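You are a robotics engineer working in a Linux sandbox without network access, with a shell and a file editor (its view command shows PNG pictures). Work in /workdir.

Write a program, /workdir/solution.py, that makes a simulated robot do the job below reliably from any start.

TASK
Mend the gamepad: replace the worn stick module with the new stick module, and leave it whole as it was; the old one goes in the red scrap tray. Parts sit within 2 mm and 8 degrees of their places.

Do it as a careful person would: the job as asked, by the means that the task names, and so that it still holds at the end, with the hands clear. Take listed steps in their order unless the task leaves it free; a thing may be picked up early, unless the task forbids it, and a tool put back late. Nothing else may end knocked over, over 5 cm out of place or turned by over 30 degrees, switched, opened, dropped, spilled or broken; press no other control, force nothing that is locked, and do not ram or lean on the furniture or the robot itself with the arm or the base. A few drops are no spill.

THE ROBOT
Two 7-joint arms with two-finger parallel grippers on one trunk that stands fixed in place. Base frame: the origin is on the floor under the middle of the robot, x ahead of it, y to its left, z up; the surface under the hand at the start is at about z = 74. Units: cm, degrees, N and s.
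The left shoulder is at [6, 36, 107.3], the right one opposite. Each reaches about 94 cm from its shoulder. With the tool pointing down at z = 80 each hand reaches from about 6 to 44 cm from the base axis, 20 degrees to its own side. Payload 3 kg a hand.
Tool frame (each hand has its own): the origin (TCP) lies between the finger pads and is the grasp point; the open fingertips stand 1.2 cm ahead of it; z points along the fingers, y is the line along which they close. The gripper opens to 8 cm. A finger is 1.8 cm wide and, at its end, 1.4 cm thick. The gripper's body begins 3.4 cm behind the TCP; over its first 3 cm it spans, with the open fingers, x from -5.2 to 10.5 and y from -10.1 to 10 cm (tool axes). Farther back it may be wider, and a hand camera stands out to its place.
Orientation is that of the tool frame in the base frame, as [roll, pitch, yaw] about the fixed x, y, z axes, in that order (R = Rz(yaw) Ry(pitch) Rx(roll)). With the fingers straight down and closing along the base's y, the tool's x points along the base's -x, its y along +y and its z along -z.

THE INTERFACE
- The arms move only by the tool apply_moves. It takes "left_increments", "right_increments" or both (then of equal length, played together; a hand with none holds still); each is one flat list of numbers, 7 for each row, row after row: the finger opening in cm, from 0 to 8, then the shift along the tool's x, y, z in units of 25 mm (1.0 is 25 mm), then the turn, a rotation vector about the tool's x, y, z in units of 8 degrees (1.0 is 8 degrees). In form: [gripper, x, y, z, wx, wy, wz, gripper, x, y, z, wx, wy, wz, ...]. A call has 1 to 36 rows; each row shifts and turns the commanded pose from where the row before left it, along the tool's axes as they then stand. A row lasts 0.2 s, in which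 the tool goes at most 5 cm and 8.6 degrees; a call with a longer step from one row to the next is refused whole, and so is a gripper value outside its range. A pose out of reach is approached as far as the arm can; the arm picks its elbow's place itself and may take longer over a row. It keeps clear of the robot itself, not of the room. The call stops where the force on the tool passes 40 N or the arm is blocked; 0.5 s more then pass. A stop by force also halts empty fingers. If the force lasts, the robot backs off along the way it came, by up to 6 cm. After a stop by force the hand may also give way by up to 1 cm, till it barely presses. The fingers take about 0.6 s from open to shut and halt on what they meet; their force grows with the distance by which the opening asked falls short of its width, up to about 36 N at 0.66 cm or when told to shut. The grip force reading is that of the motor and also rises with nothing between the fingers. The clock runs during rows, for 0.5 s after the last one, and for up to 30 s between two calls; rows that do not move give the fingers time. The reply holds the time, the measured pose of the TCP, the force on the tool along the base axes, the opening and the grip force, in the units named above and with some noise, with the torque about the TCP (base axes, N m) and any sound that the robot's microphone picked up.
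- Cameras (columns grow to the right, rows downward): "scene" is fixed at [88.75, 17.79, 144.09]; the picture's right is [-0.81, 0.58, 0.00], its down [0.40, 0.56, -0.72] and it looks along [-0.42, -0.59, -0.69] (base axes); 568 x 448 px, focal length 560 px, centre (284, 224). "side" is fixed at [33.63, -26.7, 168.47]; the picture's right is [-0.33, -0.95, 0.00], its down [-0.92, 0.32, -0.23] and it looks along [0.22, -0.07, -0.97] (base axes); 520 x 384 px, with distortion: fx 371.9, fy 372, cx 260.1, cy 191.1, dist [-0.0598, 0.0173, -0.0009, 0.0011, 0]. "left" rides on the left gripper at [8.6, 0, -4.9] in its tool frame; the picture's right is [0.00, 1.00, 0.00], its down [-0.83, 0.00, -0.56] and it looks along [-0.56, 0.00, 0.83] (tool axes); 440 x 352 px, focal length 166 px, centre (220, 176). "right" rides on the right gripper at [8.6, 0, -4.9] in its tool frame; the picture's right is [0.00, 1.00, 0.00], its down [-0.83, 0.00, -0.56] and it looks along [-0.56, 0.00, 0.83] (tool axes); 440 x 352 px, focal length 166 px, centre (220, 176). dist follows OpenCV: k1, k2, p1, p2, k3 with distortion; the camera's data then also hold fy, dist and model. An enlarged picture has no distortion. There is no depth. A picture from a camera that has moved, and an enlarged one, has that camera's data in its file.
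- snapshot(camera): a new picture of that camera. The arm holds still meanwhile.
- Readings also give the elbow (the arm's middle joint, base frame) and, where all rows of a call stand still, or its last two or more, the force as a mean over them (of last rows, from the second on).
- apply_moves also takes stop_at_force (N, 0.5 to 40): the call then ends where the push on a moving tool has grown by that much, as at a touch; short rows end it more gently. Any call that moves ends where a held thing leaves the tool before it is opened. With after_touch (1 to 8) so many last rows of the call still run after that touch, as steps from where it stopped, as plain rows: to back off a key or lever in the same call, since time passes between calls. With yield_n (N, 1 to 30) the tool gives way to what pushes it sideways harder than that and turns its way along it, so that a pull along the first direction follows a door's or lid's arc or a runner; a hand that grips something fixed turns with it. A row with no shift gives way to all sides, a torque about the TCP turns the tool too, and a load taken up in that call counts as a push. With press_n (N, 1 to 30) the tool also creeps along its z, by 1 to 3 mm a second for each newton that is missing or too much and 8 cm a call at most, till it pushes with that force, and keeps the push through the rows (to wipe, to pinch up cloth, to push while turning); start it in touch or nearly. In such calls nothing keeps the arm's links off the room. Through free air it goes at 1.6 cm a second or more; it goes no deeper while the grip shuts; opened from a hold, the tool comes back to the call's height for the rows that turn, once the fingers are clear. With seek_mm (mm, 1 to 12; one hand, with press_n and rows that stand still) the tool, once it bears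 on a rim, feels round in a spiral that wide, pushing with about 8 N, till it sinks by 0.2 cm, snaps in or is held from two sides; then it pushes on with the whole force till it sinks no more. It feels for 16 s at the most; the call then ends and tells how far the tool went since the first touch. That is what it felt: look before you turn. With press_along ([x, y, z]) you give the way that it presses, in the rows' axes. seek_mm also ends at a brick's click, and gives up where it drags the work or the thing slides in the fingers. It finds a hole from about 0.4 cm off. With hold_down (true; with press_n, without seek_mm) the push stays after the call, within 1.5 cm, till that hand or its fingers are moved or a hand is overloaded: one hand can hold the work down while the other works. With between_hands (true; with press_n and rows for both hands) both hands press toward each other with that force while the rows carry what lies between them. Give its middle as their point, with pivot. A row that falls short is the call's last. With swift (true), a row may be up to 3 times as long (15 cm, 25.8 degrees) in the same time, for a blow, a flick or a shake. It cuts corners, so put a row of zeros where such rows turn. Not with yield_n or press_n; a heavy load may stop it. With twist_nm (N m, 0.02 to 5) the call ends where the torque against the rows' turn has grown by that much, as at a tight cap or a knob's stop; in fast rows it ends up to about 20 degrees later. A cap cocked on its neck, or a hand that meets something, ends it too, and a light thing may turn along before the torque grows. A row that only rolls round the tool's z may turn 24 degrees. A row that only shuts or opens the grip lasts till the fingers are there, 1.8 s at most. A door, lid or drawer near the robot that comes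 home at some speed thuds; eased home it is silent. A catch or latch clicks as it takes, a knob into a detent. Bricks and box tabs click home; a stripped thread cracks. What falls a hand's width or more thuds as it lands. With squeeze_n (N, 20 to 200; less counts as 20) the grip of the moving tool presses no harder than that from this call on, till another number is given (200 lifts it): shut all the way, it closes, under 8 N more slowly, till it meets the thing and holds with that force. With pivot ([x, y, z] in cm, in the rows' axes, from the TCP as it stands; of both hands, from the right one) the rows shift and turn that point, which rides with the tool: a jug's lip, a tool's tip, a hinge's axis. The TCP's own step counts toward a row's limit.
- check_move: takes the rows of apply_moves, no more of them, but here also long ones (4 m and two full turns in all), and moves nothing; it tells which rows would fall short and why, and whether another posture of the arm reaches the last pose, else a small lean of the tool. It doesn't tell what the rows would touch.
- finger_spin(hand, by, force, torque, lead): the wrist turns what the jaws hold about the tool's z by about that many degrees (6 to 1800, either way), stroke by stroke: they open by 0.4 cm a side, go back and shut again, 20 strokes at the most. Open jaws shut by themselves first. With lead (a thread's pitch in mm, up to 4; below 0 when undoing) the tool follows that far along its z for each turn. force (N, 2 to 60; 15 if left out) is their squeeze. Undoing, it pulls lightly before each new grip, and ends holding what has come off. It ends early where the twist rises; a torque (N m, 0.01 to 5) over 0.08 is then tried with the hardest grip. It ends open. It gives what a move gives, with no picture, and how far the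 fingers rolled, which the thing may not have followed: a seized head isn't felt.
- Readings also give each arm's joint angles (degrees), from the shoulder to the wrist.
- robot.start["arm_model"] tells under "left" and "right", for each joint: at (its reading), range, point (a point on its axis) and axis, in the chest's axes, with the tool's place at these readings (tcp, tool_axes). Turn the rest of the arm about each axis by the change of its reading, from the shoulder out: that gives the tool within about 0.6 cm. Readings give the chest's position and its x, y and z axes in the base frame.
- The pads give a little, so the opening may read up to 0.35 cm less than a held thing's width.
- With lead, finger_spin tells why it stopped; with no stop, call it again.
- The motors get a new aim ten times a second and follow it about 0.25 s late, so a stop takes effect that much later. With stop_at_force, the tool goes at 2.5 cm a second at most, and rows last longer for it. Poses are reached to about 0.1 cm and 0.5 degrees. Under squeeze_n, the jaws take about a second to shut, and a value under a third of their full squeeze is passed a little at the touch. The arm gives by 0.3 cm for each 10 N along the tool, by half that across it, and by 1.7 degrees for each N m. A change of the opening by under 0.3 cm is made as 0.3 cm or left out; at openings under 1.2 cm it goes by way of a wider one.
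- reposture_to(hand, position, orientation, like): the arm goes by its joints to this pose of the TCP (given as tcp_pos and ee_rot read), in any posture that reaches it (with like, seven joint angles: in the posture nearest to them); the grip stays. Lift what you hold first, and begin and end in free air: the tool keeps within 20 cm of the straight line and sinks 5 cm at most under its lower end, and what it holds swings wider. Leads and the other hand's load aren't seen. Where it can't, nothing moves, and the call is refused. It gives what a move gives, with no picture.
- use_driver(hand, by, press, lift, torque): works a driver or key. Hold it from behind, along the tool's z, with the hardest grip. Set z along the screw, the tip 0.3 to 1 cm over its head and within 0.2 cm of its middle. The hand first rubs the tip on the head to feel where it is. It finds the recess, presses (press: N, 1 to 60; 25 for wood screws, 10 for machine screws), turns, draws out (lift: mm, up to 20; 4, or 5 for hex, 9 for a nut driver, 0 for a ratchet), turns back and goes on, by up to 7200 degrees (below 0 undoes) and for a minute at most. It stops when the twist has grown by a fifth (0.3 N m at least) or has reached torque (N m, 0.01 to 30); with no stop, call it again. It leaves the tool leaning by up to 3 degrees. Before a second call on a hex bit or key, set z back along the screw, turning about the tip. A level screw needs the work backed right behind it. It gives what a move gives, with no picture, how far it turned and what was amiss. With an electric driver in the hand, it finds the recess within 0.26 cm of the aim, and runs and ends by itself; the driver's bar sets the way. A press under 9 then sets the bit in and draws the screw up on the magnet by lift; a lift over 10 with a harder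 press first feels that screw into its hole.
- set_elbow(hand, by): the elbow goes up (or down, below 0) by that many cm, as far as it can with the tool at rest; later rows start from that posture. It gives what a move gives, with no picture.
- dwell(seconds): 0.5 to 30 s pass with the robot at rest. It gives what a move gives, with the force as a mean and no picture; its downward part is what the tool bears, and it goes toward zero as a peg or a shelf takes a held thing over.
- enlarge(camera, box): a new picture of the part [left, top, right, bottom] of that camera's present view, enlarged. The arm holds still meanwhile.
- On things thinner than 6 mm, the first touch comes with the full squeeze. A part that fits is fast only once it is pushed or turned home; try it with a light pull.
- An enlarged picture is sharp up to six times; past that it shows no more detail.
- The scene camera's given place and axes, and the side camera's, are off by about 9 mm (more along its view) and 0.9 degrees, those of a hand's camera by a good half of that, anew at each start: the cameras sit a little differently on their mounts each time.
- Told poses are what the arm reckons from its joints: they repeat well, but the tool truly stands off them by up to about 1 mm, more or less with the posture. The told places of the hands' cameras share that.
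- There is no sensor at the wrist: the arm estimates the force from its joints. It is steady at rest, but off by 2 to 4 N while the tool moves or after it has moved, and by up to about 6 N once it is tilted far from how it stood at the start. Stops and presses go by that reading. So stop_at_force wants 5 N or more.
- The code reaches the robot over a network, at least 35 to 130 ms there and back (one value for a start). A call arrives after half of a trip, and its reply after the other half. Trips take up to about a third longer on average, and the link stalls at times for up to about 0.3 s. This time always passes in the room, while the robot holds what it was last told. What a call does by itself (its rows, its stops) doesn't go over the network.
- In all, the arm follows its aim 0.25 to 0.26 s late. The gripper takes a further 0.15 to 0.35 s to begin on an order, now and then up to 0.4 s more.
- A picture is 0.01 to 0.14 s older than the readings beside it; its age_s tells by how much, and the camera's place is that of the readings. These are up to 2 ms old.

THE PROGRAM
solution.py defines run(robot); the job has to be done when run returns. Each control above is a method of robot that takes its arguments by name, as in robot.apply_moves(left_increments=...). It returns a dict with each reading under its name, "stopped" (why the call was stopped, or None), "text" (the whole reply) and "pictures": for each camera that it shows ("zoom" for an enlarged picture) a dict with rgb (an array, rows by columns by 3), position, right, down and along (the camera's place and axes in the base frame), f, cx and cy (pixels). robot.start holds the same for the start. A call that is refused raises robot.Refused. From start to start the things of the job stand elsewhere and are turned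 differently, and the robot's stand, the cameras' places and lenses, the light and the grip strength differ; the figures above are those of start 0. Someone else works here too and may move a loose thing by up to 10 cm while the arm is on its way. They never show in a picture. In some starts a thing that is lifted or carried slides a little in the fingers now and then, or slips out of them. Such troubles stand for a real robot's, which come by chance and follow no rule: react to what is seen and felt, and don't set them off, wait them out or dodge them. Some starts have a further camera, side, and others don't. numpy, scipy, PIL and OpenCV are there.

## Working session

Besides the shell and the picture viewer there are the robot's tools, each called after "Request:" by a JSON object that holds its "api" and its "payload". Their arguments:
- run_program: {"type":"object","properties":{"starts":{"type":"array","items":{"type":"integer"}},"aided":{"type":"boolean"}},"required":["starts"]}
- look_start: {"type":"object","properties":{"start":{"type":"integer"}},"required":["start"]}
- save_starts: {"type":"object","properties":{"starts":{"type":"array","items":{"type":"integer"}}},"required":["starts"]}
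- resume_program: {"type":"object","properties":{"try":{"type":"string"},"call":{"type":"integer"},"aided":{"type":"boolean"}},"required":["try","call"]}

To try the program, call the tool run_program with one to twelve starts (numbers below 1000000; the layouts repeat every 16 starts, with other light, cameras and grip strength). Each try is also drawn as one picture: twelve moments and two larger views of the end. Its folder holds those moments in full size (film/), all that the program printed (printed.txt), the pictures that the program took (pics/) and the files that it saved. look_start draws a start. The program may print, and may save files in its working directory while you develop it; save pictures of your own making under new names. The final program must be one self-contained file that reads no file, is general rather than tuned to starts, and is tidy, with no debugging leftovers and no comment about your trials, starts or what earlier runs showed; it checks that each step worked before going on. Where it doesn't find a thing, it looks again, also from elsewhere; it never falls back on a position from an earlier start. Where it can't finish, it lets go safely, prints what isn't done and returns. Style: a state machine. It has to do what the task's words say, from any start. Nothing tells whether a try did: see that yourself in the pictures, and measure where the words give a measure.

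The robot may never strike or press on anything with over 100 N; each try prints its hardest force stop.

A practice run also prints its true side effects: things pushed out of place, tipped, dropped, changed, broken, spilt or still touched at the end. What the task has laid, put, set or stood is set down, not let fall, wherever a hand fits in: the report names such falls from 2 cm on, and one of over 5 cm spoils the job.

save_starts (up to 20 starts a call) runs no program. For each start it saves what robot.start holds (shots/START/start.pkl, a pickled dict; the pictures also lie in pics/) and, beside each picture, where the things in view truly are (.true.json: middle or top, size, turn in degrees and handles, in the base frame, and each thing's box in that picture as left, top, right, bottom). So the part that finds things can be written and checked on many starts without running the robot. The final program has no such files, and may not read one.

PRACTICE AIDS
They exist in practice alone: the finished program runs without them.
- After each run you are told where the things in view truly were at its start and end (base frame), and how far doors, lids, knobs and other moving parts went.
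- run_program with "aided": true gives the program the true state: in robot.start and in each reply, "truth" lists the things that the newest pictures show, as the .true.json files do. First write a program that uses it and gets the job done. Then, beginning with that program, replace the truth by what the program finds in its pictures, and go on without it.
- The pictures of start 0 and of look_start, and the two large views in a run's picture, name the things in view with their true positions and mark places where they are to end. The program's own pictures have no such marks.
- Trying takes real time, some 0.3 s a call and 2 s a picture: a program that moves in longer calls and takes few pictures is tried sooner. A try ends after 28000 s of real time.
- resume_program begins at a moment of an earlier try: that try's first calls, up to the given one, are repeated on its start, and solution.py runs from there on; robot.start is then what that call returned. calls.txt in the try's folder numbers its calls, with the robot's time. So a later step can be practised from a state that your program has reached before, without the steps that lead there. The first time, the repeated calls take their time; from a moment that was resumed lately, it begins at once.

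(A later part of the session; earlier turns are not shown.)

```bash
cd /workdir && cat dev/src/3_room.py dev/src/4_hands.py
```

```text
# ------------------------------------------------------------------------------------------- room

CELL = 0.5
GRID_X = np.arange(15.0, 105.0, CELL)
GRID_Y = np.arange(-80.0, 30.0, CELL)
LEVELS = np.arange(0.0, 28.0, CELL)
LEAFLET_LEAN = np.tan(np.radians(26.0))


class Room:
    """The fixed surroundings. A ray that reaches the table's wood runs through free space."""

    def __init__(self, views, things, table):
        self.table = table
        solids = [solid for thing in things for solid in thing.solids()]
        masks = [self.open_pixels(view, solids) for view in views]

        def seen(z):
            return np.array([view.from_above(mask, GRID_X, GRID_Y, table + z)
                             for view, mask in zip(views, masks)])

        self.edge = self.near_edge(views[0], min(thing.pose[0, 3] for thing in things) - 8.0)
        profile = seen(0.0)[:, (GRID_X > self.edge + 3.0) & (GRID_X < self.edge + 35.0)].mean((0, 1))
        rise = ndimage.gaussian_filter1d(profile, 2.0, order=1)
        self.wall = GRID_Y[np.argmax(rise * (GRID_Y < -40.0))]

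        free = np.logical_or.accumulate([seen(z).max(0) > 0.5 for z in LEVELS])
        height = ndimage.grey_closing(CELL * (~free).sum(0), size=3)
        height[GRID_X < self.edge + 1.0] = 0.0
        height = np.minimum(height, self.leaflet(height))
        height[:, GRID_Y <= self.wall] = np.inf
        self.height = height
        self.space = ndimage.distance_transform_edt(LEVELS >= height[..., None], CELL) - CELL / 2
        leads = ndimage.binary_closing((seen(0.3) < 0.75).sum(0) > 1, iterations=2)
        bare = (height == 0.0) & ~leads & (GRID_X > self.edge + 2.0)[:, None]
        self.bare = ndimage.distance_transform_edt(bare, CELL)

    @staticmethod
    def open_pixels(view, solids):
        """The broad patches of a picture that show wood or one of the loose things on it."""
        mask = (view.votes()["wood"] > 0.2) | (view.silhouette(solids, 3) > 0)
        patches, _ = ndimage.label(ndimage.binary_opening(mask, iterations=1))
        broad = np.bincount(patches.ravel())[patches] > 300
        return (patches > 0) & broad & (view.silhouette(view.blockers, 4) == 0)

    def near_edge(self, view, limit):
        """The table's edge toward the robot: the farthest step in colour that runs right across.

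        Unlike a seam in the wood, it has the wall's colour before it at its right end.
        """
        xs = np.arange(GRID_X[0], max(limit, GRID_X[0] + 5.0), 0.25)
        plan = view.from_above(view.rgb, xs, np.arange(-52.0, -5.0, 0.5), self.table)
        steps = np.abs(np.log(plan[3:] + 6.0) - np.log(plan[:-3] + 6.0)).sum(2)
        across = np.percentile(ndimage.maximum_filter1d(steps, 3, axis=0), 35, axis=1)
        end = log_colours(plan[:, 2:12]).mean(1)
        change = [np.abs(end[k + 3:k + 11].mean(0) - end[max(k - 8, 0):k + 1].mean(0)).sum()
                  for k in range(len(across))]
        scores = np.minimum(across, 0.55) * np.minimum(change, 0.45)
        return xs[np.flatnonzero(scores >= min(0.13, scores.max()))[-1]]

    def leaflet(self, height):
        """A bound on the height beyond the foot of the leaflet, which leans back from it."""
        span = (GRID_Y > self.wall + 8.0) & (GRID_Y < self.wall + 42.0)
        tall = (height > 3.0) & (GRID_X > self.edge + 30.0)[:, None]
        slope, foot = theilslopes(GRID_X[np.argmax(tall[:, span], 0)], GRID_Y[span])[:2]
        beyond = GRID_X[:, None] - (foot - CELL + slope * GRID_Y)
        return np.where((beyond > 0.0) & (GRID_Y < self.wall + 49.0), beyond / LEAFLET_LEAN, np.inf)

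    def clearance(self, points):
        index = (points - [GRID_X[0], GRID_Y[0], self.table]) / CELL
        found = ndimage.map_coordinates(self.space, index.T, order=1, mode="nearest")
        return np.where(points[:, 2] > self.table + LEVELS[-1] + 2.0, points[:, 1] - self.wall, found)

    def bare_around(self, points):
        """How far the bare table top reaches around each point."""
        index = (points[:, :2] - [GRID_X[0], GRID_Y[0]]) / CELL
        return ndimage.map_coordinates(self.bare, index.T, order=1)


# ------------------------------------------------------------------------------------------ hands

TO_TOOL = np.array([-1.0, 1.0, -1.0])
FINGERTIP = 1.2
GUARD = 7.0
SQUEEZE = 36.0


class Link:
    """Calls the robot, and keeps its newest readings and the last pop or snap that it heard."""

    def __init__(self, robot):
        self.robot, self.readings, self.sound = robot, dict(robot.start), None
        self.still = False

    def call(self, control, **arguments):
        try:
            reply = getattr(self.robot, control)(**arguments)
        except self.robot.Refused as refusal:
            raise Trouble(f"{control} was refused: {refusal}") from None
        self.readings.update(reply)
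        self.still = False
        for line in reply["text"].split("\n"):
            if line.startswith("heard"):
                self.sound = [self.sound, *re.findall("pop|snap", line)][-1]
        return reply

    def picture(self, control, **arguments):
        """A picture of the right hand's camera, taken once the arm has come to rest."""
        if not self.still:
            self.call("dwell", seconds=0.5)
        pictures = self.call(control, camera="right", **arguments)["pictures"]
        self.still = True
        return pictures["zoom" if control == "enlarge" else "right"]


class Hand:
    def __init__(self, link, side, middle_yaw):
        self.link, self.side, self.middle_yaw = link, side, middle_yaw
        self.shoulder = np.array([6.0, 36.0 if side == "left" else -36.0, 107.3])
        self.opening = min(self.width, 8.0)
        self.riders, self.grasp = [], None

    def reading(self, name):
        return self.link.readings[f"{self.side}_{name}"]

    @property
    def pose(self):
        matrix = pose(*self.reading("tcp_pos"))
        turn = Rotation.from_euler("xyz", self.reading("ee_rot"), degrees=True)
        matrix[:3, :3] = turn.as_matrix() * TO_TOOL
        return matrix

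    @property
    def width(self):
        return self.reading("width")

    @property
    def load(self):
        return self.riders[0] if self.riders else None

    def holds(self):
        return abs(self.width - self.grasp.width) < 0.35

    def solids(self):
        return [solid.placed(self.pose) for solid in hand_solids(self.width)]

    def cloud(self):
        """Points of the hand and of its load, in the hand's frame."""
        load = self.load.solids(self.load.seat) if self.load else []
        return underside(hand_solids(self.width) + load)

    def yaw(self, matrix):
        """A pose's yaw within the one full turn that this hand keeps to."""
        return wrapped(yaw_of(matrix), self.middle_yaw)

    def reaches(self, matrix, spare=0.0):
        ahead, aside, up = apply(matrix, [0.0, 0.0, 20.7]) - self.shoulder
        stretch = np.hypot(np.hypot(ahead, aside) - 8.8, up)
        roll = self.yaw(matrix) - np.degrees(np.arctan2(aside, ahead))
        return 24.0 + spare < stretch < 69.5 - spare and -100.0 < roll < 185.0

    def path(self, start, end, step, turn=7.5):
        """Evenly spaced poses from start to end."""
        ends = np.array([[*matrix[:3, 3], self.yaw(matrix),
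                          *turn_between(pose(yaw=yaw_of(matrix)), matrix)] for matrix in (start, end)])
        change = ends[1] - ends[0]
        turning = abs(change[3]) + np.linalg.norm(change[4:])
        count = int(max(apart(start, end) / step, turning / turn)) + 1
        return [pose(*at[:4]) @ twist([0, 0, 0, *at[4:]]) for at in np.linspace(*ends, count + 1)]

    def rows(self, poses):
        return [[self.opening, *(apply(inverse(start), end[:3, 3]) * TO_TOOL / 2.5),
                 *(turn_between(start, end) * TO_TOOL / 8.0)] for start, end in zip(poses, poses[1:])]

    def play(self, rows, **options):
        """Runs the rows; returns why they were stopped, if they were."""
        for first in range(0, len(rows), 36):
            numbers = [float(number) for row in rows[first:first + 36] for number in row]
            reply = self.link.call("apply_moves", **{f"{self.side}_increments": numbers}, **options)
            if reply["stopped"]:
                return reply["stopped"]
        return None

    def stay(self, count, **options):
        return self.play([[self.opening, 0, 0, 0, 0, 0, 0]] * count, **options)

    def slide(self, goal, step, **options):
        return self.play(self.rows(self.path(self.pose, goal, step)), **options)

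    def move(self, goal, step=3.5, **options):
        """A straight move that has to arrive."""
        for _ in range(3):
            stopped = self.slide(goal, step, **options)
            if stopped:
                raise Trouble(f"the {self.side} hand was {stopped}")
            if self.load and not self.holds():
                raise Trouble(f"the {self.load.name} has slipped")
            if apart(self.pose, goal) < 0.3 and np.linalg.norm(turn_between(self.pose, goal)) < 1.5:
                return
        raise Trouble(f"the {self.side} hand fell short")

    def straighten(self):
        """Swings the elbow back over the arm's line; left to itself it drifts toward the wall."""
        joints = np.array(self.reading("joint angles"))
        if abs(joints[2]) > 8.0:
            joints[[0, 2]] += 1.2 * joints[2] * np.array([np.cos(np.radians(joints[1])), -1.0])
            self.link.call("reposture_to", hand=self.side, position=self.reading("tcp_pos"),
                           orientation=self.reading("ee_rot"), like=joints.tolist())

    def settle(self, goal):
        """Corrects the pose until the readings agree closely with the goal."""
        for _ in range(5):
            miss = np.linalg.norm((self.pose - goal)[:2, 3])
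            if miss < 0.025 and np.linalg.norm(turn_between(self.pose, goal)) < 0.25:
                return
            self.play(self.rows([self.pose, raised(goal, 0.35), goal]))

    def touch(self, goal, step=0.12):
        """Creeps toward the goal; tells whether something stopped it."""
        return bool(self.slide(goal, step, stop_at_force=GUARD))

    def down(self):
        """The way straight down, in the tool's axes."""
        return (-self.pose[2, :3] * TO_TOOL).tolist()

    def press(self, force, count, **options):
        return self.stay(count, press_n=force, press_along=self.down(), **options)

    def set_opening(self, opening):
        if abs(opening - self.opening) > 0.05:
            self.opening = opening
            self.stay(7, squeeze_n=SQUEEZE)
```

```bash
cd /workdir && cat dev/src/5_bench.py
```

```text
# ------------------------------------------------------------------------------------------ bench

HOVER = 3.5
HIGH = 34.0
PICTURE = np.array([440.0, 352.0])
IN_HAND = (0.1, 0.05, 0.005, 0.5, 1.5, 1.0)
SLID = (0.5, 0.05, 0.5, 1.0, 8.0, 1.0)


def camera_at(x, y, z, yaw, lean):
    """The pose of the hand that puts its camera at this point."""
    return pose(x, y, z, yaw, lean) @ pose(*-CAMERA[:3, 3])


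class Bench:
    """What is known of the table and the things on it, and the skills that work on them."""

    def __init__(self, robot):
        self.link = Link(robot)
        self.left, self.right = Hand(self.link, "left", -20.0), Hand(self.link, "right", 45.0)
        self.eye, self.room, self.table = Eye(), None, 74.0
        self.things, self.lost = [], None
        self.lens = robot.start["pictures"]["right"]

    def lying(self, besides=()):
        """The things that lie on the table by themselves."""
        return [thing for thing in self.things
                if thing.host is None and thing.seat is not None and thing not in besides]

    # Looking

    def view(self, picture):
        solids = self.right.solids()
        return View(self.eye, picture, self.right.pose, solids[:1] + solids[-4:])

    def wide_view(self):
        return self.view(self.link.picture("snapshot"))

    def close_view(self, solids, margin):
        """An enlarged picture of the solids and a margin around them."""
        points = np.vstack([solid.points for solid in solids])
        whole = self.view(self.lens)
        pixels = whole.project(points)
        border = margin * whole.focal / whole.in_camera(points.mean(0))[2]
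        low, high = np.clip([pixels.min(0) - border, pixels.max(0) + border], 0.0, PICTURE)
        size = PICTURE * np.clip(((high - low) / PICTURE).max(), 1 / 6, 0.99)
        corner = np.clip((low + high - size) / 2, 0.0, PICTURE - size)
        box = [*corner.tolist(), *(corner + size).tolist()]
        return self.view(self.link.picture("enlarge", box=box))

    def in_the_way(self, thing):
        others = self.lying([thing]) + [load for load in self.right.riders if load is not thing]
        return [solid for other in others for solid in other.solids()]

    def measure(self, thing, view, reach=0.7):
        """Fits the thing to the view and, if it shows there, keeps its pose."""
        found, support = self.eye.fit(thing, [view], reach=reach, others=self.in_the_way(thing))
        if support["all"] > 0.55:
            thing.put(found)
            return support
        return {}

    def search_near(self, thing, view, radius):
        """Matches the thing's colours around its last place, then fits it."""
        before = thing.pose
        reach = radius + thing.extent + 2.0
        span = np.arange(-reach, reach, 0.2 if thing.extent > 3.0 else 0.1)
        xs, ys = before[0, 3] + span, before[1, 3] + span
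        scores, yaws = self.eye.search(thing, [view], xs, ys, self.table)
        scores[np.hypot(span[:, None], span) > radius] = -1.0
        self.propose(thing, scores, yaws, xs, ys)
        support = self.measure(thing, view)
        if not support:
            thing.put(before)
        return support

    def propose(self, thing, scores, yaws, xs, ys):
        """Puts the thing at the best score, turned as little as its symmetry allows."""
        row, column = np.unravel_index(np.argmax(scores), scores.shape)
        yaw = -90.0 if thing.seat is None else yaw_of(thing.pose)
        if thing.symmetry:
            yaw += (yaws[row, column] - yaw + thing.symmetry / 2) % thing.symmetry - thing.symmetry / 2
        thing.put(pose(xs[row], ys[column], self.table, yaw))

    def look(self, thing):
        """Measures a thing that lies near the hand; gives the view and the support of its parts."""
        view = self.close_view(thing.solids(), 1.2)
        support = self.measure(thing, view) or self.search_near(thing, view, 2.5)
        for rise in (0.0, 8.0):
            if not support:
                self.right.move(raised(self.right.pose, rise), 2.0)
                if self.find(thing, self.wide_view(), trusting=False):
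                    raise Trouble(f"the {thing.name} has been moved")
        if not support:
            raise Trouble(f"the {thing.name} is not where it was")
        return view, support

    def find(self, thing, view, trusting=True):
        """Looks for the thing all over a wide view, and checks what it finds by enlarging it."""
        xs, ys = np.arange(self.room.edge - 3.0, 96.0, 1 / 3), np.arange(self.room.wall, 15.0, 1 / 3)
        scores, yaws = self.eye.search(thing, [view], xs, ys, self.table)
        before = thing.pose
        distance = np.hypot(xs[:, None] - before[0, 3], ys - before[1, 3])
        in_place, nearby = (scores[distance < limit].max(initial=0.0) for limit in (0.7, 3.0))
        if trusting and in_place > max(0.3, nearby - 0.03):
            return True
        for other in self.lying([thing]):
            if other.shape is thing.shape:
                scores[np.hypot(xs[:, None] - other.pose[0, 3], ys - other.pose[1, 3]) < 1.5] = -1.0
        grid = np.stack(np.meshgrid(xs, ys, [self.table + 2.0], indexing="ij"), -1).reshape(-1, 3)
        scores -= 0.005 * distance + (self.room.clearance(grid) < 0.5).reshape(scores.shape)
        for _ in range(3):
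            self.propose(thing, scores, yaws, xs, ys)
            x, y = thing.pose[:2, 3]
            if self.search_near(thing, self.close_view(thing.solids(), 2.0), 2.0):
                return True
            thing.put(before)
            scores[np.hypot(xs[:, None] - x, ys - y) < 3.0] = -1.0
        return False

    def look_over(self):
        """Looks from above, and from other sides if need be, until every thing is accounted for."""
        missing = self.lying()
        x, y, z = self.room.edge + 26.0, self.room.wall + 30.0, self.table + 42.0
        for vantage in ((x, y + 5.0, z, 90, -25), (x + 6.0, y, z, 0, -25), (x - 4.0, y + 12.0, z, 30, -20)):
            self.right.set_opening(8.0)
            self.travel(self.right, camera_at(*vantage))
            view = self.wide_view()
            missing = [thing for thing in missing if not self.find(thing, view)]
            if not missing:
                return
        self.lost = next((thing for thing in missing if isinstance(thing, Part)), None)
        raise Trouble(f"the {missing[0].name} is nowhere to be seen")

    def look_from(self, point, height, yaw, ahead, aside=0.0):
        """Takes the hand to about this offset from a point; tells whether there was room for it."""
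        hand, cloud = self.right, self.right.cloud()
        for lift, share, shift in itertools.product((0.0, 5.0, 10.0), (1.0, 0.0), (0.0, -4.0, 4.0, 8.0)):
            at = pose(*point[:2], self.table + height + lift, yaw) @ pose(ahead + shift, aside * share)
            if hand.reaches(at, 1.0) and self.clearance(cloud, [at])[0] > 3.0:
                self.travel(hand, at)
                return True
        return False

    def views_around(self, point, height, radius):
        """Pictures of the table around a point, from three sides."""
        region = cylinder("wood", radius, 0.0, 4.0).placed(pose(*point[:2], self.table))
        views = []
        for yaw in (-15.0, 70.0, 150.0, 25.0, 110.0, -60.0):
            if len(views) < 3 and self.look_from(point, height, yaw, -0.2 * height):
                views.append(self.close_view([region], 0.0))
        if len(views) < 2:
            raise Trouble("the place cannot be seen from two sides")
        return views

    def check_load(self):
        """Measures how the load sits in the fingers; tells whether that is how it was taken."""
        hand, load = self.right, self.right.load
        if not hand.holds():
            raise Trouble(f"the {load.name} is no longer in the fingers")
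        view, others, taken = self.close_view(load.solids(), 0.9), self.in_the_way(load), load.seat
        best, support = self.eye.fit(load, [view], IN_HAND, hand.pose, 0.25, others)
        share = support["all"]
        if share < 0.85:
            for ahead, down in ((0.0, 0.0), (0.0, 0.5), (-0.5, 0.2), (0.5, 0.2)):
                load.put(pose(ahead, 0.0, -down) @ taken, hand)
                found, support = self.eye.fit(load, [view], SLID, hand.pose, 0.4, others)
                if support["all"] > max(share + 0.08, 0.6):
                    best, share = found, support["all"]
        load.put(inverse(hand.pose) @ best if share > 0.5 else taken, hand)
        tilt = np.linalg.norm(turn_between(taken, load.seat))
        return share > 0.5 and apart(taken, load.seat) < 0.25 and tilt < 3.0

    # Moving

    def clearance(self, cloud, poses, besides=()):
        """How near the cloud comes, at these poses, to the room and to the loose things."""
        points = np.vstack([apply(matrix, cloud) for matrix in poses])
        low = points[points[:, 2] < self.table + 8.0]
        gaps = [solid.distance(low).min(initial=9.0)
                for thing in self.lying(besides) for solid in thing.solids()]
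        return np.array([self.room.clearance(points).min(), min(gaps, default=9.0)])

    def travel(self, hand, goal):
        """Goes up as far as the way demands, across, and down to the goal."""
        start, cloud = hand.pose, hand.cloud()
        wanted = np.array([1.5, 0.6 if hand.load else 1.0])
        lower, upper = sorted([start[2, 3], goal[2, 3]])
        routes = []
        for lift in (0.0, 0.5, 1.0, 2.0, 3.0, 4.5, 7.0, 12.0, 20.0, 30.0):
            top = min(min(upper, lower + 9.0) + lift, self.table + HIGH)
            first, last = (raised(end, max(0.0, top - end[2, 3])) for end in (start, goal))
            wanted[0] = min(1.5, self.clearance(cloud, [first, last])[0] - 0.2)
            middle = np.array([self.room.edge + 22.0, self.room.wall + 27.0, top])
            for stops in ((), (last[:3, 3],), (first[:3, 3],), (middle,)):
                turns = [np.c_[matrix[:, :3], [*stop, 1.0]] for stop in stops for matrix in (first, last)]
                corners = [first, *turns, last]
                poses = [matrix for leg in zip(corners, corners[1:]) for matrix in hand.path(*leg, 1.0, 5.0)]
                spare = (self.clearance(cloud, poses) - wanted).min()
                routes.append((spare, corners))
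                if spare >= 0.0:
                    break
            if spare >= 0.0:
                break
        spare, corners = max(routes, key=lambda route: route[0])
        options = {} if spare >= 0.0 else {"stop_at_force": GUARD}
        for corner in [*corners, goal]:
            if apart(hand.pose, corner) > 0.25 or np.linalg.norm(turn_between(hand.pose, corner)) > 1.0:
                hand.move(corner, 2.0 if hand.load else 3.5, **options)
                if corner[2, 3] > self.table + 11.0 and not hand.load:
                    hand.straighten()

    def spare_room(self, thing, grasp, place):
        """The clearance that is left over when the right hand has the thing, at that place."""
        at = place @ grasp.at
        if not self.right.reaches(at):
            return -9.0
        cloud = underside(hand_solids(grasp.opening))
        return (self.clearance(cloud, [at, raised(at, HOVER)], [thing.carrier]) - [1.0, 0.4]).min()

    def best_grasp(self, thing, places, grasps):
        """The first grasp with room to spare at all the places, or else the roomiest one that may do."""
        spares = []
        for grasp in grasps:
            spares.append(min(self.spare_room(thing, grasp, place) for place in places))
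            if spares[-1] > 0.0:
                break
        return grasps[int(np.argmax(spares))] if max(spares, default=-9.0) > -0.7 else None

    def spots(self, thing, near, yaws, margin, gap, limit=40.0):
        """Places on bare wood for the thing, a gap away from the others; the nearest come first."""
        rims = [solid.points[:32:2] for solid in thing.shape if solid.low < 1.0]
        outline = np.vstack([*rims, *(rims[0][::4] * share for share in (0.2, 0.55)),
                             (rims[0] + np.roll(rims[0], 1, 0))[::4] / 2])
        span = np.arange(-42.0, 42.1, 1.5)
        grid = np.array([(near[0, 3] + x, near[1, 3] + y, self.table + 0.5)
                         for x in span for y in span if np.hypot(x, y) < limit])
        grid = grid[self.room.bare_around(grid) > margin]
        others = [solid.placed(other.pose) for other in self.lying([thing])
                  for solid in other.shape if solid.low < 1.0]
        found = []
        for yaw in yaws:
            points = (grid[:, None] + apply(pose(yaw=yaw), outline) * [1, 1, 0]).reshape(-1, 3)
            spare = self.room.bare_around(points) - margin
            for solid in others:
                spare = np.minimum(spare, solid.distance(points) - gap)
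            found += [pose(x, y, self.table, yaw)
                      for x, y, _ in grid[spare.reshape(-1, len(outline)).min(1) > 0.0]]
        return sorted(found, key=lambda spot: apart(spot, near) + 0.08 * abs(turn_between(near, spot)[2]))

    # Handling

    def approach(self, thing, grasp):
        """Brings the open hand over the thing and measures it from there."""
        self.right.set_opening(grasp.opening)
        self.travel(self.right, raised(thing.pose @ grasp.at, HOVER))
        return self.look(thing.carrier)

    def grip(self, thing, grasp):
        hand, at = self.right, thing.pose @ grasp.at
        hand.move(raised(at, HOVER - 0.7), 1.0)
        hand.settle(raised(at, HOVER - 0.7))
        hand.move(at, 0.4, stop_at_force=GUARD)
        hand.grasp = grasp
        hand.set_opening(0.0)
        if not hand.holds():
            raise Trouble(f"the fingers did not close on the {thing.name}")

    def take(self, thing):
        thing.put(inverse(self.right.pose) @ thing.pose, self.right)

    def let_go(self):
        hand = self.right
        hand.set_opening(hand.grasp.opening - 0.3)
        hand.move(raised(hand.pose, HOVER), 1.0)

    def set_down(self, place):
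        """Carries the load to the place, lowers it until it stands and lets go."""
        hand, load = self.right, self.right.load
        at = place @ inverse(load.seat)
        self.travel(hand, raised(at, max(1.5, hand.pose[2, 3] - at[2, 3])))
        hand.move(raised(at, 1.5), 0.4, stop_at_force=GUARD)
        hand.touch(raised(at, -0.1), 0.15)
        rest = load.pose
        load.put(pose(*rest[:2, 3], place[2, 3], yaw_of(rest)))
        self.let_go()
```

```bash
cd /workdir && cat dev/src/6_job.py
```

```text
# -------------------------------------------------------------------------------------------- job

SURVEY = ((34.0, -34.0, 116.0, 0, -15), (60.0, -36.0, 114.0, 0, -25), (52.0, -10.0, 114.0, -20, -25))
# Height and yaw of the hand, and how far it stands ahead and aside of the pad.
CALIBRATION = ((27.0, 0, 4.0, 10.0), (27.0, 70, 4.0, -10.0), (22.0, 140, 8.0, 6.0),
               (15.0, 110, 0.0, -4.0), (12.0, 70, 4.0, 0.0), (15.0, 10, 0.0, 4.0))
LEFT_REST = pose(30.0, 30.0, 108.0, -60.0)
HOLD_FORCE = 26.0
MOST_TROUBLES = 8

# What a parking spot should have, best first: bare wood around it, a gap to the other things,
# a limit to its distance, and whether it stays out of the way of the work on the pad.
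PARKING = ((3.5, 3.5, 21.0, True), (1.5, 2.6, 27.0, True), (1.0, 2.2, 40.0, True), (1.0, 2.2, 40.0, False))


def way_to_hold(handle):
    """The poses by which the open left hand comes to rest one finger at this place on the pad."""
    finger = twist([0.0, 0.0, 0.0, -6.0, 0.0, 0.0]) @ pose(0.2, -4.7, lean=27.0)
    return [handle @ pose(-back, 0.0, up) @ finger
            for back, up in ((8.0, 14.0), (2.0, 3.5), (0.0, 1.0), (0.0, 0.0))]


class Job(Bench):
    """The state machine. Each state returns the next one; a Trouble leads to recover."""

    def __init__(self, robot):
        super().__init__(robot)
        self.pad = make_pad()
        self.holder, self.tray = Thing("holder", HOLDER, 90), Thing("scrap tray", TRAY, 180)
        self.caps = [make_cap("right cap", STICKS[0]), make_cap("left cap", STICKS[1])]
        self.covers = [*self.caps, make_disc(), make_plate()]
        self.modules = [make_module("old module", stick) for stick in STICKS]
        self.new, self.worn = make_module("new module", STICKS[0]), None
        for part in self.covers + self.modules:
            part.snap_onto(self.pad)
        self.new.put(pose(z=0.6), self.holder, 0.4)
        self.things = [self.pad, self.holder, self.tray, self.new, *self.covers, *self.modules]
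        self.survey_views = []
        self.pad_origin, self.pad_seen, self.part = None, None, None
        self.way_back = []

    def run(self):
        state, troubles = self.clear_hands, 0
        while state is not None:
            try:
                state = state()
            except Trouble as trouble:
                troubles += 1
                print(f"{state.__name__}: {trouble}")
                if state == self.give_up:
                    break
                state = self.recover if troubles < MOST_TROUBLES else self.give_up
        for item in self.undone():
            print("not done:", item)

    def undone(self):
        items = [] if self.worn and self.worn.host is self.tray else ["the worn module is not in the tray"]
        return items + [f"the {part.name} is not on the pad"
                        for part in (self.new, *self.covers) if not part.fast]

    # Getting to know the place

    def clear_hands(self):
        x, y, _ = self.left.pose[:3, 3]
        self.left.move(pose(min(x, 45.0), y + 3.0, 110.0))
        self.left.move(LEFT_REST)
        self.left.set_opening(8.0)
        self.right.move(pose(38.0, -33.0, 107.0))
        self.right.set_opening(8.0)
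        return self.survey

    def survey(self):
        self.survey_views = []
        for vantage in SURVEY:
            self.right.move(camera_at(*vantage))
            self.right.straighten()
            self.survey_views.append(self.wide_view())
        self.map_table()
        return self.feel_table

    def map_table(self):
        self.eye.learn_wood(self.survey_views, self.table)
        xs, ys = np.arange(20.0, 95.0, 1 / 3), np.arange(-70.0, 15.0, 1 / 3)
        for thing in (self.pad, self.holder, self.tray):
            scores, yaws = self.eye.search(thing, self.survey_views, xs, ys, self.table)
            if scores.max() < 0.15:
                raise Trouble(f"the {thing.name} does not show")
            self.propose(thing, scores, yaws, xs, ys)
        self.room = Room(self.survey_views, self.lying(), self.table)

    def feel_table(self):
        hand, probe, tip = self.right, Thing("probe", DISC, 0), Grasp(pose(z=FINGERTIP), 0.0)
        middle = pose(self.room.edge + 18.0, self.room.wall + 26.0, self.table)
        spot = next((spot for spot in self.spots(probe, middle, (0,), 4.0, 4.0)
                     if self.spare_room(probe, tip, spot) > 0.5), None)
        if spot is None:
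            raise Trouble("there is no bare spot on the table")
        hand.set_opening(2.0)
        self.travel(hand, raised(spot, FINGERTIP + 5.0))
        felt = hand.slide(raised(spot, FINGERTIP + 0.6), 0.3, stop_at_force=GUARD)
        if not felt and not hand.touch(raised(spot, FINGERTIP - 4.0), 0.07):
            raise Trouble("the table was not felt")
        self.table = hand.pose[2, 3] - FINGERTIP
        hand.move(raised(hand.pose, 4.0))
        self.map_table()
        return self.calibrate

    def calibrate(self):
        """Finds the camera's place on its mount from views of the pad, first far and then near."""
        pad, views = self.pad, []
        self.right.set_opening(8.0)
        for vantage in CALIBRATION:
            if self.look_from(pad.pose[:3, 3], *vantage):
                views.append(self.close_view(pad.solids(), 2.5 if len(views) < 2 else 1.2))
                pad.put(self.eye.fit(pad, views, reach=1.2, calibrate=True)[0])
        checks = [self.eye.fit(pad, [view], reach=0.2) for view in views]
        if len(views) < 4 or not all(apart(found, pad.pose) < 0.25 and support.get(self.covers[-1], 0.0) > 0.8
                                     for found, support in checks):
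            self.eye.mount = np.zeros(6)
            raise Trouble("the views of the pad do not agree")
        self.pad_origin = self.pad.pose
        self.map_table()
        self.pad.put(self.pad_origin)
        return self.choose

    # Deciding

    def choose(self):
        self.look_over()
        self.follow_pad()
        pad, due = self.pad, self.due()
        if self.worn is None or self.worn.fast:
            self.part = next((part for part in self.covers if part.fast), self.worn)
            if self.part is None:
                return self.tell_worn
            return self.take_off if self.workable(pad.pose, 0.0) else self.move_pad
        if self.worn.host is not self.tray:
            self.part = self.worn
            return self.take_up
        if due is not None:
            self.part = due
            return self.take_up if self.workable(pad.pose, 0.0) else self.move_pad
        if apart(pad.pose, self.pad_origin) > 2.0 or abs(turn_between(pad.pose, self.pad_origin)[2]) > 10.0:
            return self.return_pad
        return self.inspect

    def due(self):
        """The part that is to be fitted next, once the worn module is in the tray."""
        if self.worn is None or self.worn.host is not self.tray:
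            return None
        return next((part for part in (self.new, *self.covers[::-1]) if not part.fast), None)

    def workable(self, place, spare):
        """Whether the hands have room for all that is still to be done, with the pad in this place."""
        pad, old = self.pad, [self.worn] if self.worn else self.modules
        for part in [part for part in self.covers + old if part.fast and old[0].fast]:
            if self.spare_room(pad, part.off_grasp, place @ part.home) < spare / 2:
                return False
            if part.tight:
                way = way_to_hold(place @ part.hold)
                way = self.left.path(LEFT_REST, way[0], 12.0, 90.0)[2:-1] + way
                gaps = self.clearance(underside(hand_solids(8.0)), way, [pad]) - [1.0, 0.4]
                if not (-128.0 < yaw_of(place) < -82.0 and place[0, 3] > 42.0 + spare
                        and self.left.reaches(way[-1], 2.0 + spare) and gaps.min() > spare / 2):
                    return False
        return all(self.spare_room(pad, part.grasps[0], place @ part.home) > spare / 2
                   for part in self.covers)

    # Moving the pad

    def follow_pad(self):
        """If someone else has moved the pad, the place that it goes back to moves along."""
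        if self.pad_seen is not None:
            self.pad_origin = self.pad.pose @ inverse(self.pad_seen) @ self.pad_origin
        self.pad_seen = self.pad.pose

    def move_pad(self):
        yaw = np.clip(yaw_of(self.pad.pose), -120.0, -92.0)
        for spare, gap in ((2.0, 3.5), (1.0, 1.5), (0.4, 0.8)):
            for place in self.spots(self.pad, self.pad.pose, {yaw, -92.0, -106.0, -120.0}, 1.5, gap):
                if self.workable(place, spare):
                    self.carry_pad(place)
                    return self.choose
        raise Trouble("there is no place where both hands get at the pad")

    def return_pad(self):
        places = self.spots(self.pad, self.pad_origin, [yaw_of(self.pad_origin)], 0.3, 0.7)
        if not places:
            raise Trouble("there is no place to put the pad back")
        self.pad_origin = places[0]
        self.carry_pad(places[0])
        return self.choose

    def carry_pad(self, place):
        grasp = self.best_grasp(self.pad, [self.pad.pose, place], self.pad.grasps)
        if grasp is None:
            raise Trouble("the hand has no room at the pad")
        self.approach(self.pad, grasp)
        self.follow_pad()
        self.grip(self.pad, grasp)
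        self.take(self.pad)
        self.pad_seen = None
        self.right.move(raised(self.right.pose, 0.8), 0.3)
        self.set_down(place)
        self.look(self.pad)

    # Taking apart

    def tell_worn(self):
        """The worn module is the one that is not green like the new one."""
        view, _ = self.approach(self.pad, self.pad.grasps[0])
        green, rim = view.votes()["green"], cylinder("green", 0.9, 1.4, 1.4).points[:32]
        rim[:, :2] *= 0.88 / np.abs(rim[:, :2]).max(1, keepdims=True)
        shares = [ndimage.map_coordinates(green, view.project(apply(part.pose, rim)).T[::-1], order=1).mean()
                  for part in self.modules]
        if np.ptp(shares) < 0.5:
            raise Trouble("the two modules look alike")
        self.worn = self.modules[int(np.argmin(shares))]
        self.worn.name, self.worn.shape = "worn module", module("brown")
        self.new.home = self.worn.home
        return self.choose

    def hold_pad(self, handle):
        hand = self.left
        far, near, over, hold = way_to_hold(handle)
        for goal, step, options in ((far, 3.5, {}), (near, 2.0, {}), (over, 0.4, {"stop_at_force": GUARD})):
            self.way_back.append(hand.pose)
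            hand.move(goal, step, **options)
        self.way_back.append(over)
        if not hand.touch(raised(hold, -0.9), 0.1):
            raise Trouble("the left hand found no handle")
        hand.press(HOLD_FORCE, 7, hold_down=True)

    def release_pad(self):
        while self.way_back:
            self.left.move(self.way_back[-1], 0.5 if len(self.way_back) > 3 else 3.5)
            self.way_back.pop()
        self.left.straighten()

    def take_off(self):
        hand, part = self.right, self.part
        self.approach(part, part.off_grasp)
        self.link.sound = None
        self.grip(part, part.off_grasp)
        if part.tight:
            self.hold_pad(self.pad.pose @ part.hold)
        gripped = hand.pose
        hand.slide(raised(gripped, 0.9 if part.tight else 0.4), 0.1)
        if self.link.sound == "pop":
            hand.move(raised(gripped, 1.0), 0.2)
        if self.link.sound != "pop":
            hand.touch(gripped)
            part.tight = True
            raise Trouble(f"the {part.name} did not come off")
        part.fast = False
        part.put(inverse(gripped) @ part.pose, hand)
        self.release_pad()
        hand.move(raised(gripped, part.entry + 0.8), 0.25)
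        return self.scrap if part is self.worn else self.park

    def park(self):
        """Sets the load down on a free spot, leaving one for the faceplate if that is still to come."""
        load, plate = self.right.load, self.covers[-1]
        self.check_load()
        with plate.supposed(self.free_spot(plate, plate.pull) if plate.fast and not self.new.fast else None):
            spot = self.free_spot(load, self.right.grasp)
        self.set_down(spot)
        self.look(load)
        return self.choose

    def free_spot(self, part, grasp):
        """A spot where the part can be set down with this grasp, and taken again for fitting."""
        yaws = [wrapped(yaw_of(self.pad.pose) + turn) for turn in (0, -45, -90, 45, 90)]
        for margin, gap, limit, keep_workable in PARKING:
            for spot in self.spots(part, part.pose, yaws, margin, gap, limit):
                if all(self.right.reaches(spot @ way.at, 3.0) and self.spare_room(part, way, spot) > 0.3
                       for way in (grasp, part.grasps[0])):
                    with part.supposed(spot):
                        if not keep_workable or self.workable(self.pad.pose, 0.0):
                            return spot
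        raise Trouble(f"there is no free spot for the {part.name}")

    def scrap(self):
        hand, worn = self.right, self.worn

        def inside(turn):
            return pose(*self.tray.pose[:2, 3], self.table + 0.4, yaw_of(worn.pose) + turn)

        turn = max(ANY_TURN, key=lambda turn: min(
            self.clearance(hand.cloud(), [raised(inside(turn) @ inverse(worn.seat), 2.0)])[0], 2.5)
            - abs(turn) / 360 + 9 * hand.reaches(inside(turn) @ inverse(worn.seat)))
        self.travel(hand, raised(inside(turn) @ inverse(worn.seat), 3.0))
        self.look(self.tray)
        if not hand.holds():
            raise Trouble("the worn module is no longer in the fingers")
        self.set_down(inside(0))
        worn.put(inverse(self.tray.pose) @ worn.pose, self.tray)
        return self.choose

    # Putting together

    def take_up(self):
        hand, part = self.right, self.part
        grasp = self.best_grasp(part, [part.pose], part.grasps)
        if grasp is None:
            return self.drag
        self.approach(part, grasp)
        self.grip(part, grasp)
        self.take(part)
        hand.move(raised(hand.pose, 1.2), 0.3)
        if part is self.worn:
            return self.scrap
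        return self.fit if part is self.due() and grasp is part.grasps[0] else self.park

    def fit(self):
        hand, pad, part = self.right, self.pad, self.part

        def seated(rise):
            return raised(pad.pose @ part.home @ inverse(part.seat), rise)

        above = part.entry + 0.8
        if part.shape is PLATE:
            peeks = [seated(above) @ pose(*offset) for offset in ((8.0, 0.0), (0.0, 7.0), (0.0, -7.0))]
            self.travel(hand, max(peeks, key=lambda peek: min(self.clearance(hand.cloud(), [peek])[0], 1.5)))
        else:
            self.travel(hand, seated(above))
        self.look(pad)
        self.travel(hand, seated(above))
        if not self.check_load():
            raise Trouble(f"the {part.name} has shifted in the fingers")
        hand.move(seated(part.entry + 0.4), 0.5)
        hand.settle(seated(part.entry + 0.4))
        self.link.sound = None
        hand.touch(seated(-0.05))
        if hand.pose[2, 3] > seated(0.35)[2, 3]:
            hand.press(8.0, 3, seek_mm=3.0)
        if hand.pose[2, 3] > seated(0.35)[2, 3]:
            raise Trouble(f"the {part.name} did not find its seat")
        for force in (18.0, 30.0):
            if self.link.sound != "snap":
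                hand.press(force, 8)
        if self.link.sound != "snap":
            raise Trouble(f"the {part.name} did not snap in")
        part.snap_onto(pad)
        self.let_go()
        self.look(pad)
        return self.choose

    # Putting things right

    def recover(self):
        hand, load = self.right, self.right.load
        self.release_pad()
        if self.pad_origin is None:
            hand.move(raised(hand.pose, max(0.0, self.table + 25.0 - hand.pose[2, 3])))
            return self.clear_hands
        hand.stay(5)
        if load and hand.width > 0.25:
            if not hand.holds():
                load.put(raised(load.seat, -1.2), hand)
                hand.grasp = Grasp(inverse(load.seat), hand.width)
            hand.move(raised(hand.pose, max(0.0, self.table + 9.0 - hand.pose[2, 3])), 0.5)
            return self.park
        if load is self.pad:
            load.put(pose(*load.pose[:2, 3], self.table, yaw_of(load.pose)))
        elif load or self.part and self.part.fast and self.link.sound == "pop":
            self.lost = load or self.part
            self.lost.fast = False
            self.lost.put(self.lost.pose)
        self.link.sound = None
        if hand.opening == 0.0:
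            hand.set_opening(hand.grasp.opening)
        if hand.pose[2, 3] < self.table + 8.0:
            hand.move(raised(hand.pose, HOVER), 1.0)
        hand.straighten()
        return self.seek if self.lost else self.choose

    def seek(self):
        """Finds a part that has fallen, wherever and however it lies."""
        part, last = self.lost, self.lost.pose[:3, 3]
        self.right.set_opening(8.0)
        views = self.views_around(last, 24.0, 22.0)
        for thing in self.lying([part]):
            self.measure(thing, views[-1])
        known = self.in_the_way(part)
        points = self.eye.blobs(part, views, [*last[:2], self.table], 24.0, known)
        for point in [*sorted(points, key=lambda point: np.hypot(*(point - last)[:2])), last]:
            views = self.views_around(point, 9.0 + part.extent, part.extent + 1.5)
            near = self.eye.blobs(part, views, [*point[:2], self.table], part.extent + 2.0, known)
            if part is self.worn and near and self.tray.shape[0].placed(self.tray.pose).distance(near[0][None]) < -0.3:
                part.put(inverse(self.tray.pose) @ pose(*near[0][:2], self.table + 0.4), self.tray)
                self.lost = None
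                return self.choose
            found, share = self.eye.locate(part, views, near[:1] or [point])
            if share > 0.5:
                if tilt_of(found) > 7.0 or found[2, 3] > self.table + 0.25:
                    part.put(found)
                    return self.rescue
                self.lost = None
                part.put(pose(*found[:2, 3], self.table, yaw_of(found)))
                return self.choose
        raise Trouble(f"the {part.name} has not turned up")

    def rescue(self):
        """Takes a part that lies awry and puts it on the table, as upright as the hand can lean."""
        hand, part = self.right, self.lost
        options = []
        for grasp, lean in itertools.product(part.grasps, range(-180, 180, 10)):
            taken, kept = grasp.tipped(lean), np.clip(lean, -45, 20)
            at = part.pose @ taken.at
            lowest = apply(at, underside(hand_solids(grasp.opening)))[:, 2].min()
            if tilt_of(grasp.at) < 1.0 and tilt_of(at) < 52.0 and lowest > self.table + 0.1:
                cost = abs(lean - kept) + 0.3 * tilt_of(at) + 0.2 * abs(kept) + 8.0 * grasp.at[2, 3]
                options.append((cost + 2.0 * abs(grasp.at[0, 3]), taken, grasp.tipped(kept)))
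        released = {taken: kept for _, taken, kept in sorted(options, key=lambda option: option[0])}
        taken = self.best_grasp(part, [part.pose], list(released))
        if taken is None:
            return self.drag
        hand.set_opening(taken.opening)
        self.travel(hand, raised(part.pose @ taken.at, HOVER))
        self.grip(part, taken)
        hand.grasp = released[taken]
        part.put(inverse(hand.grasp.at), hand)
        hand.move(raised(hand.pose, 2.5), 0.3)
        self.set_down(self.free_spot(part, hand.grasp))
        return self.seek

    def drag(self):
        """Draws a part that the fingers cannot get around into the open, by pressing on its top."""
        hand, part = self.right, self.lost or self.part
        thing, top = part.carrier, part.shape[-1 if part.symmetry < 360 else 0].high
        flat = pose(*thing.pose[:2, 3], self.table, yaw_of(thing.pose))
        tips = [Grasp(inverse(thing.pose) @ pose(*apply(part.pose, [0, 0, top]), turn, lean) @ pose(z=FINGERTIP), 0.0)
                for lean in (0, 20) for turn in ANY_TURN]
        for spot in self.spots(thing, flat, [yaw_of(flat)], 1.0, 1.0, 15.0):
            goal = pose(*(spot - flat)[:3, 3]) @ thing.pose
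            roomy = any(self.spare_room(part, grasp, spot @ inverse(thing.pose) @ part.pose) > 1.0
                        for grasp in part.grasps[:4])
            tip = roomy and self.best_grasp(thing, [thing.pose, goal], tips)
            if tip:
                break
        else:
            raise Trouble(f"the hand has no room at the {part.name}")
        hand.set_opening(0.6)
        self.travel(hand, raised(thing.pose @ tip.at, HOVER))
        if not hand.touch(raised(thing.pose @ tip.at, -0.5), 0.2):
            raise Trouble(f"the {part.name} was not felt")
        hand.slide(pose(*(spot - flat)[:3, 3]) @ hand.pose, 0.4, press_n=8.0, press_along=hand.down())
        thing.put(goal)
        hand.move(raised(hand.pose, HOVER), 1.0)
        return self.seek if self.lost else self.choose

    # Ending

    def inspect(self):
        return None

    def give_up(self):
        return None


def run(robot):
    Job(robot).run()
```

```bash
cd /workdir && cat dev/debug.py; cat dev/ed.py; cat dev/exp/e20.py; ls runs | tail -30
```

```text
# ---- debug tail
import time as _t
np.set_printoptions(precision=2,suppress=True,linewidth=220)
_S=dict(n=0,job=None,elbow=99,truth=None,calls=0)
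def _p(T): return '(%.2f %.2f %.2f y%.1f t%.1f)'%(*T[:3,3],yaw_of(T),np.degrees(np.arccos(min(1,T[2,2]))))
_F=open('log.txt','w',buffering=1); _print=print
def _log(*a): _print('  ',*a,file=_F)
def print(*a):
    _print(*a,file=_F)
    if not str(a[0]).startswith('>'): _print('#%d'%_S['calls'],' '.join(map(str,a))[:160])
_TN={'gamepad':('gamepad shell',(0,-2.0)),'faceplate':('faceplate',(0,0)),'holder':('pink parts',(0,0)),'scrap tray':('red scrap',(0,0)),'right cap':('thumb cap',(0,0)),'left cap':('thumb cap',(0,0)),'direction disc':('direction',(0,0)),'new module':('stick module',(0,0)),'worn module':('worn stick',(0,0))}
def _true(thing,T):
    if not _S['truth']: return ''
    n,o=_TN[thing.name]; mid={'faceplate':.62,'direction disc':.44}.get(thing.name,1.4 if 'module' in thing.name else .85)
    p=apply(T,[*o,mid]); c=[t for t in _S['truth'] if t['name'].startswith(n) and t.get('centre')]
    if not c: return 'T-'
    t=min(c,key=lambda t:np.linalg.norm(np.array(t['centre'])-p)); e=np.array(t['centre'])-p
    return 'T%s y%s t%s'%(e.round(1),t.get('yaw'),t.get('tilt'))
_call=Link.call
def _call2(self,control,**k):
    r=_call(self,control,**k); j=_S['job']; _S['calls']+=1
    if r.get('truth'): _S['truth']=r['truth']
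    if j and j.room is not None: _S['elbow']=min(_S['elbow'],self.readings['right_elbow'][1]-j.room.wall)
    if control=='apply_moves':
        side='left' if 'left_increments' in k else 'right'
        h=[l for l in r['text'].split('\n') if not l.startswith(('left_','right_','chest','clock','left j','right j','stops so'))]
        hard=[l for l in h if l.startswith('hardest')]; h=[l for l in h if not l.startswith('hardest')]
        if hard and hard!=_S.get('hard'): _S['hard']=hard; print('HARD',hard[0])
        if VERBOSE>1 or ((h or 'press_n' in k) and VERBOSE):
            _log('#%d'%_S['calls'],side[0],r[side+'_tcp_pos'],r[side+'_ee_rot'],'F',r[side+'_force'],'w',r[side+'_width'],'E',np.round(r[side+'_elbow']).astype(int),np.round(r[side+'_joint angles']).astype(int) if VERBOSE>1 else '',{a:b for a,b in k.items() if a in('press_n','seek_mm')},' | '.join(h).replace('the force on the tool changed by as much as was asked','TOUCH').split('; the commanded')[0][:230])
    return r
Link.call=_call2
_fit=Eye.fit
def _fit2(self,thing,views,*a,**k):
    T0=thing.pose; T,sup=_fit(self,thing,views,*a,**k)
    if k.get('reach')==0.2 or (a and a[0] is ANYHOW): return T,sup
    _S['n']+=1; v=views[-1]; im=cv2.resize(np.clip(v.rgb*1.25,0,255).astype('u1'),None,fx=2,fy=2,interpolation=cv2.INTER_CUBIC)
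    try:
        P,N,C,O=v.outline(thing.solids(T),k.get('others',())); sp=v.project(P); sc=v.focal/v.in_camera(P)[:,2]
        sh,cl=v.edges(sp,N,C,max(2.5,0.09*sc.mean()))
        for p,a,b in zip(sp,np.abs(sh/sc),cl): cv2.circle(im,(int(round(2*p[0]+.5)),int(round(2*p[1]+.5))),1,(255,0,0) if b<=0.4 else (255,255,0) if a>0.07 else (0,255,0),-1)
    except Exception as e: pass
    cv2.imwrite('f%03d_%s.jpg'%(_S['n'],thing.name.replace(' ','_')),im[...,::-1])
    d=inverse(T0)@T
    if VERBOSE: _log('f%d'%_S['n'],'HAND' if isinstance(thing.host,Hand) else 'fit',thing.name,_p(T),'d',d[:3,3],turn_between(T0,T).round(1),' '.join('%s %.2f'%(getattr(o,'name',o)[:5],s) for o,s in sup.items()),_true(thing,T),self.mount if k.get('calibrate') else '')
    return T,sup
Eye.fit=_fit2
_loc=Eye.locate
def _loc2(self,thing,views,points):
    t0=_t.process_time(); T,s=_loc(self,thing,views,points); ims=[]
    for v in views:
        im=np.clip(v.rgb*1.25,0,255).astype('u1')
        for p in v.project(v.outline(thing.solids(T))[0]): cv2.circle(im,(int(round(p[0])),int(round(p[1]))),1,(0,255,0),-1)
        ims.append(im)
    _S['n']+=1; cv2.imwrite('f%03d_locate.jpg'%_S['n'],np.hstack(ims)[...,::-1])
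    _log('f%d'%_S['n'],'LOCATE',thing.name,np.array(points),_p(T),'%.2f'%s,_true(thing,T),'cpu %.0f'%(_t.process_time()-t0))
    return T,s
Eye.locate=_loc2
_bl=Eye.blobs
def _bl2(self,*a):
    r=_bl(self,*a); _log('blobs',*r); return r
Eye.blobs=_bl2
def _wrap(name):
    f=getattr(Job,name)
    def g(self):
        _S['job']=self
        if name not in('survey','feel_table'): _save(self,name)
        if name=='recover' and self.right.load and not self.right.holds() and _S['truth']: print('LOST',self.right.load.name,_p(self.right.load.pose),'pad',_p(self.pad.pose))
        if name!='choose' or VERBOSE: print('>',name,self.part.name if self.part else '','#%d'%_S['calls'],'t%.0f'%self.link.readings['clock'],'elb %.0f'%_S['elbow'])
        return f(self)
    g.__name__=name; setattr(Job,name,g)
for _n in 'survey feel_table calibrate choose move_pad return_pad tell_worn take_off park scrap take_up fit inspect recover seek rescue drag give_up'.split(): _wrap(_n)

import pickle as _pk, sys as _sys, types as _ty, os as _os
_CONST=dict(SHELL=SHELL,PLATE=PLATE,DISC=DISC,CAP=CAP,HOLDER=HOLDER,TRAY=TRAY)
_G=globals()
def _reg():
    m=_ty.ModuleType(Job.__module__); m.__dict__.update(_G); _sys.modules[Job.__module__]=m
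def _save(job,name):
    if not CKPT: return
    class P(_pk.Pickler):
        def persistent_id(s,o):
            if o is job.link.robot: return 'robot'
            if o is job.survey_views and name!='calibrate': return 'empty'
            if o is job.link.readings: return 'readings'
            for k,v in _CONST.items():
                if o is v: return k
    _reg()
    import gzip
    with gzip.open('ck_%03d.pkl'%_S['calls'],'wb',compresslevel=1) as f: P(f).dump((job,name,_S['n']))
def _old(job):
    job.link.still=False
    if hasattr(job,'grasp'): job.right.grasp=job.grasp; job.left.grasp=None; job.lost=None; del job.grasp; job.covers[-1].grasps=make_plate().grasps
def _load(robot,path):
    class U(_pk.Unpickler):
        def persistent_load(s,k): return robot if k=='robot' else [] if k=='empty' else dict(robot.start) if k=='readings' else _CONST[k]
    _reg(); import gzip
    job,name,_S['n']=U(gzip.open(path,'rb')).load(); _old(job); _S['calls']=int(path[-7:-4]); _S['job']=job
    return job,name
def truth(job,*names):
    r=job.link.call('snapshot',camera='scene')
    for t in r.get('truth',[]):
        if any(n in t['name'] for n in names): print('     T',t['name'],t.get('centre'),t.get('yaw'),t.get('tilt'),t.get('foot_top_z'))
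def run(robot):
    if RESUME:
        job,name=_load(robot,RESUME)
        if 'experiment' in _G: return experiment(job)
        job.clear_hands=getattr(job,name); job.run()
    else: Job(robot).run()
    _print('end; elbow gap %.0f; cpu %.0f'%(_S['elbow'],_t.process_time()))
M='dev/src/1_models.py'; V='dev/src/2_vision.py'; R='dev/src/3_room.py'; H='dev/src/4_hands.py'; B='dev/src/5_bench.py'; J='dev/src/6_job.py'; D='dev/debug.py'
def sub(f,old,new):
    s=open(f).read(); assert s.count(old)==1,(f,old,s.count(old)); open(f,'w').write(s.replace(old,new))
def between(f,a,b,new):
    s=open(f).read(); i=s.index(a); j=s.index(b,i) if b else len(s); open(f,'w').write(s[:i]+new+s[j:])
def experiment(job):
    from scipy.optimize import minimize
    hand=job.right; views=[]; t=job.tray
    for h,yaw in ((12,0),(12,70),(8,110),(8,30)):
        job.travel(hand,pose(*t.pose[:2,3],job.table+h,yaw)@pose(3.0))
        views.append(job.close_view(t.solids(),1.5))
    def cost(p):
        t.shape=[Solid("red",p[:2],p[2],0.0,p[3],bevel=max(p[4],0.001))]
        T,s=_fit(job.eye,t,views); c=[]
        for v in views:
            P,N,C,O=v.outline(t.solids(T)); sp=v.project(P); sc=v.focal/v.in_camera(P)[:,2]
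            sh,cl=v.edges(sp,N,C,0.3*sc.mean()); c.append(np.minimum(np.abs(sh/sc),0.15).mean())
        return np.mean(c)
    p0=np.array([4.24,3.75,.81,2.0,.08]); print('c0',cost(p0))
    r=minimize(cost,p0,method='Nelder-Mead',options=dict(maxfev=150,initial_simplex=np.vstack([p0,p0-np.eye(5)*.08])))
    print('best',r.x,r.fun); cost(r.x)
    for v in views: print(job.eye.fit(t,[v])[1]['all'])
038_start3
038_start4
038_start5
038_start6
039_start10
039_start11
039_start12
039_start13
039_start14
039_start15
039_start6
039_start7
039_start8
039_start9
040_start14
041_start32
041_start33
041_start34
041_start35
041_start36
041_start37
041_start41
041_start42
041_start43
041_start44
041_start46
041_start47
042_start36
043_start47
044_start47
```

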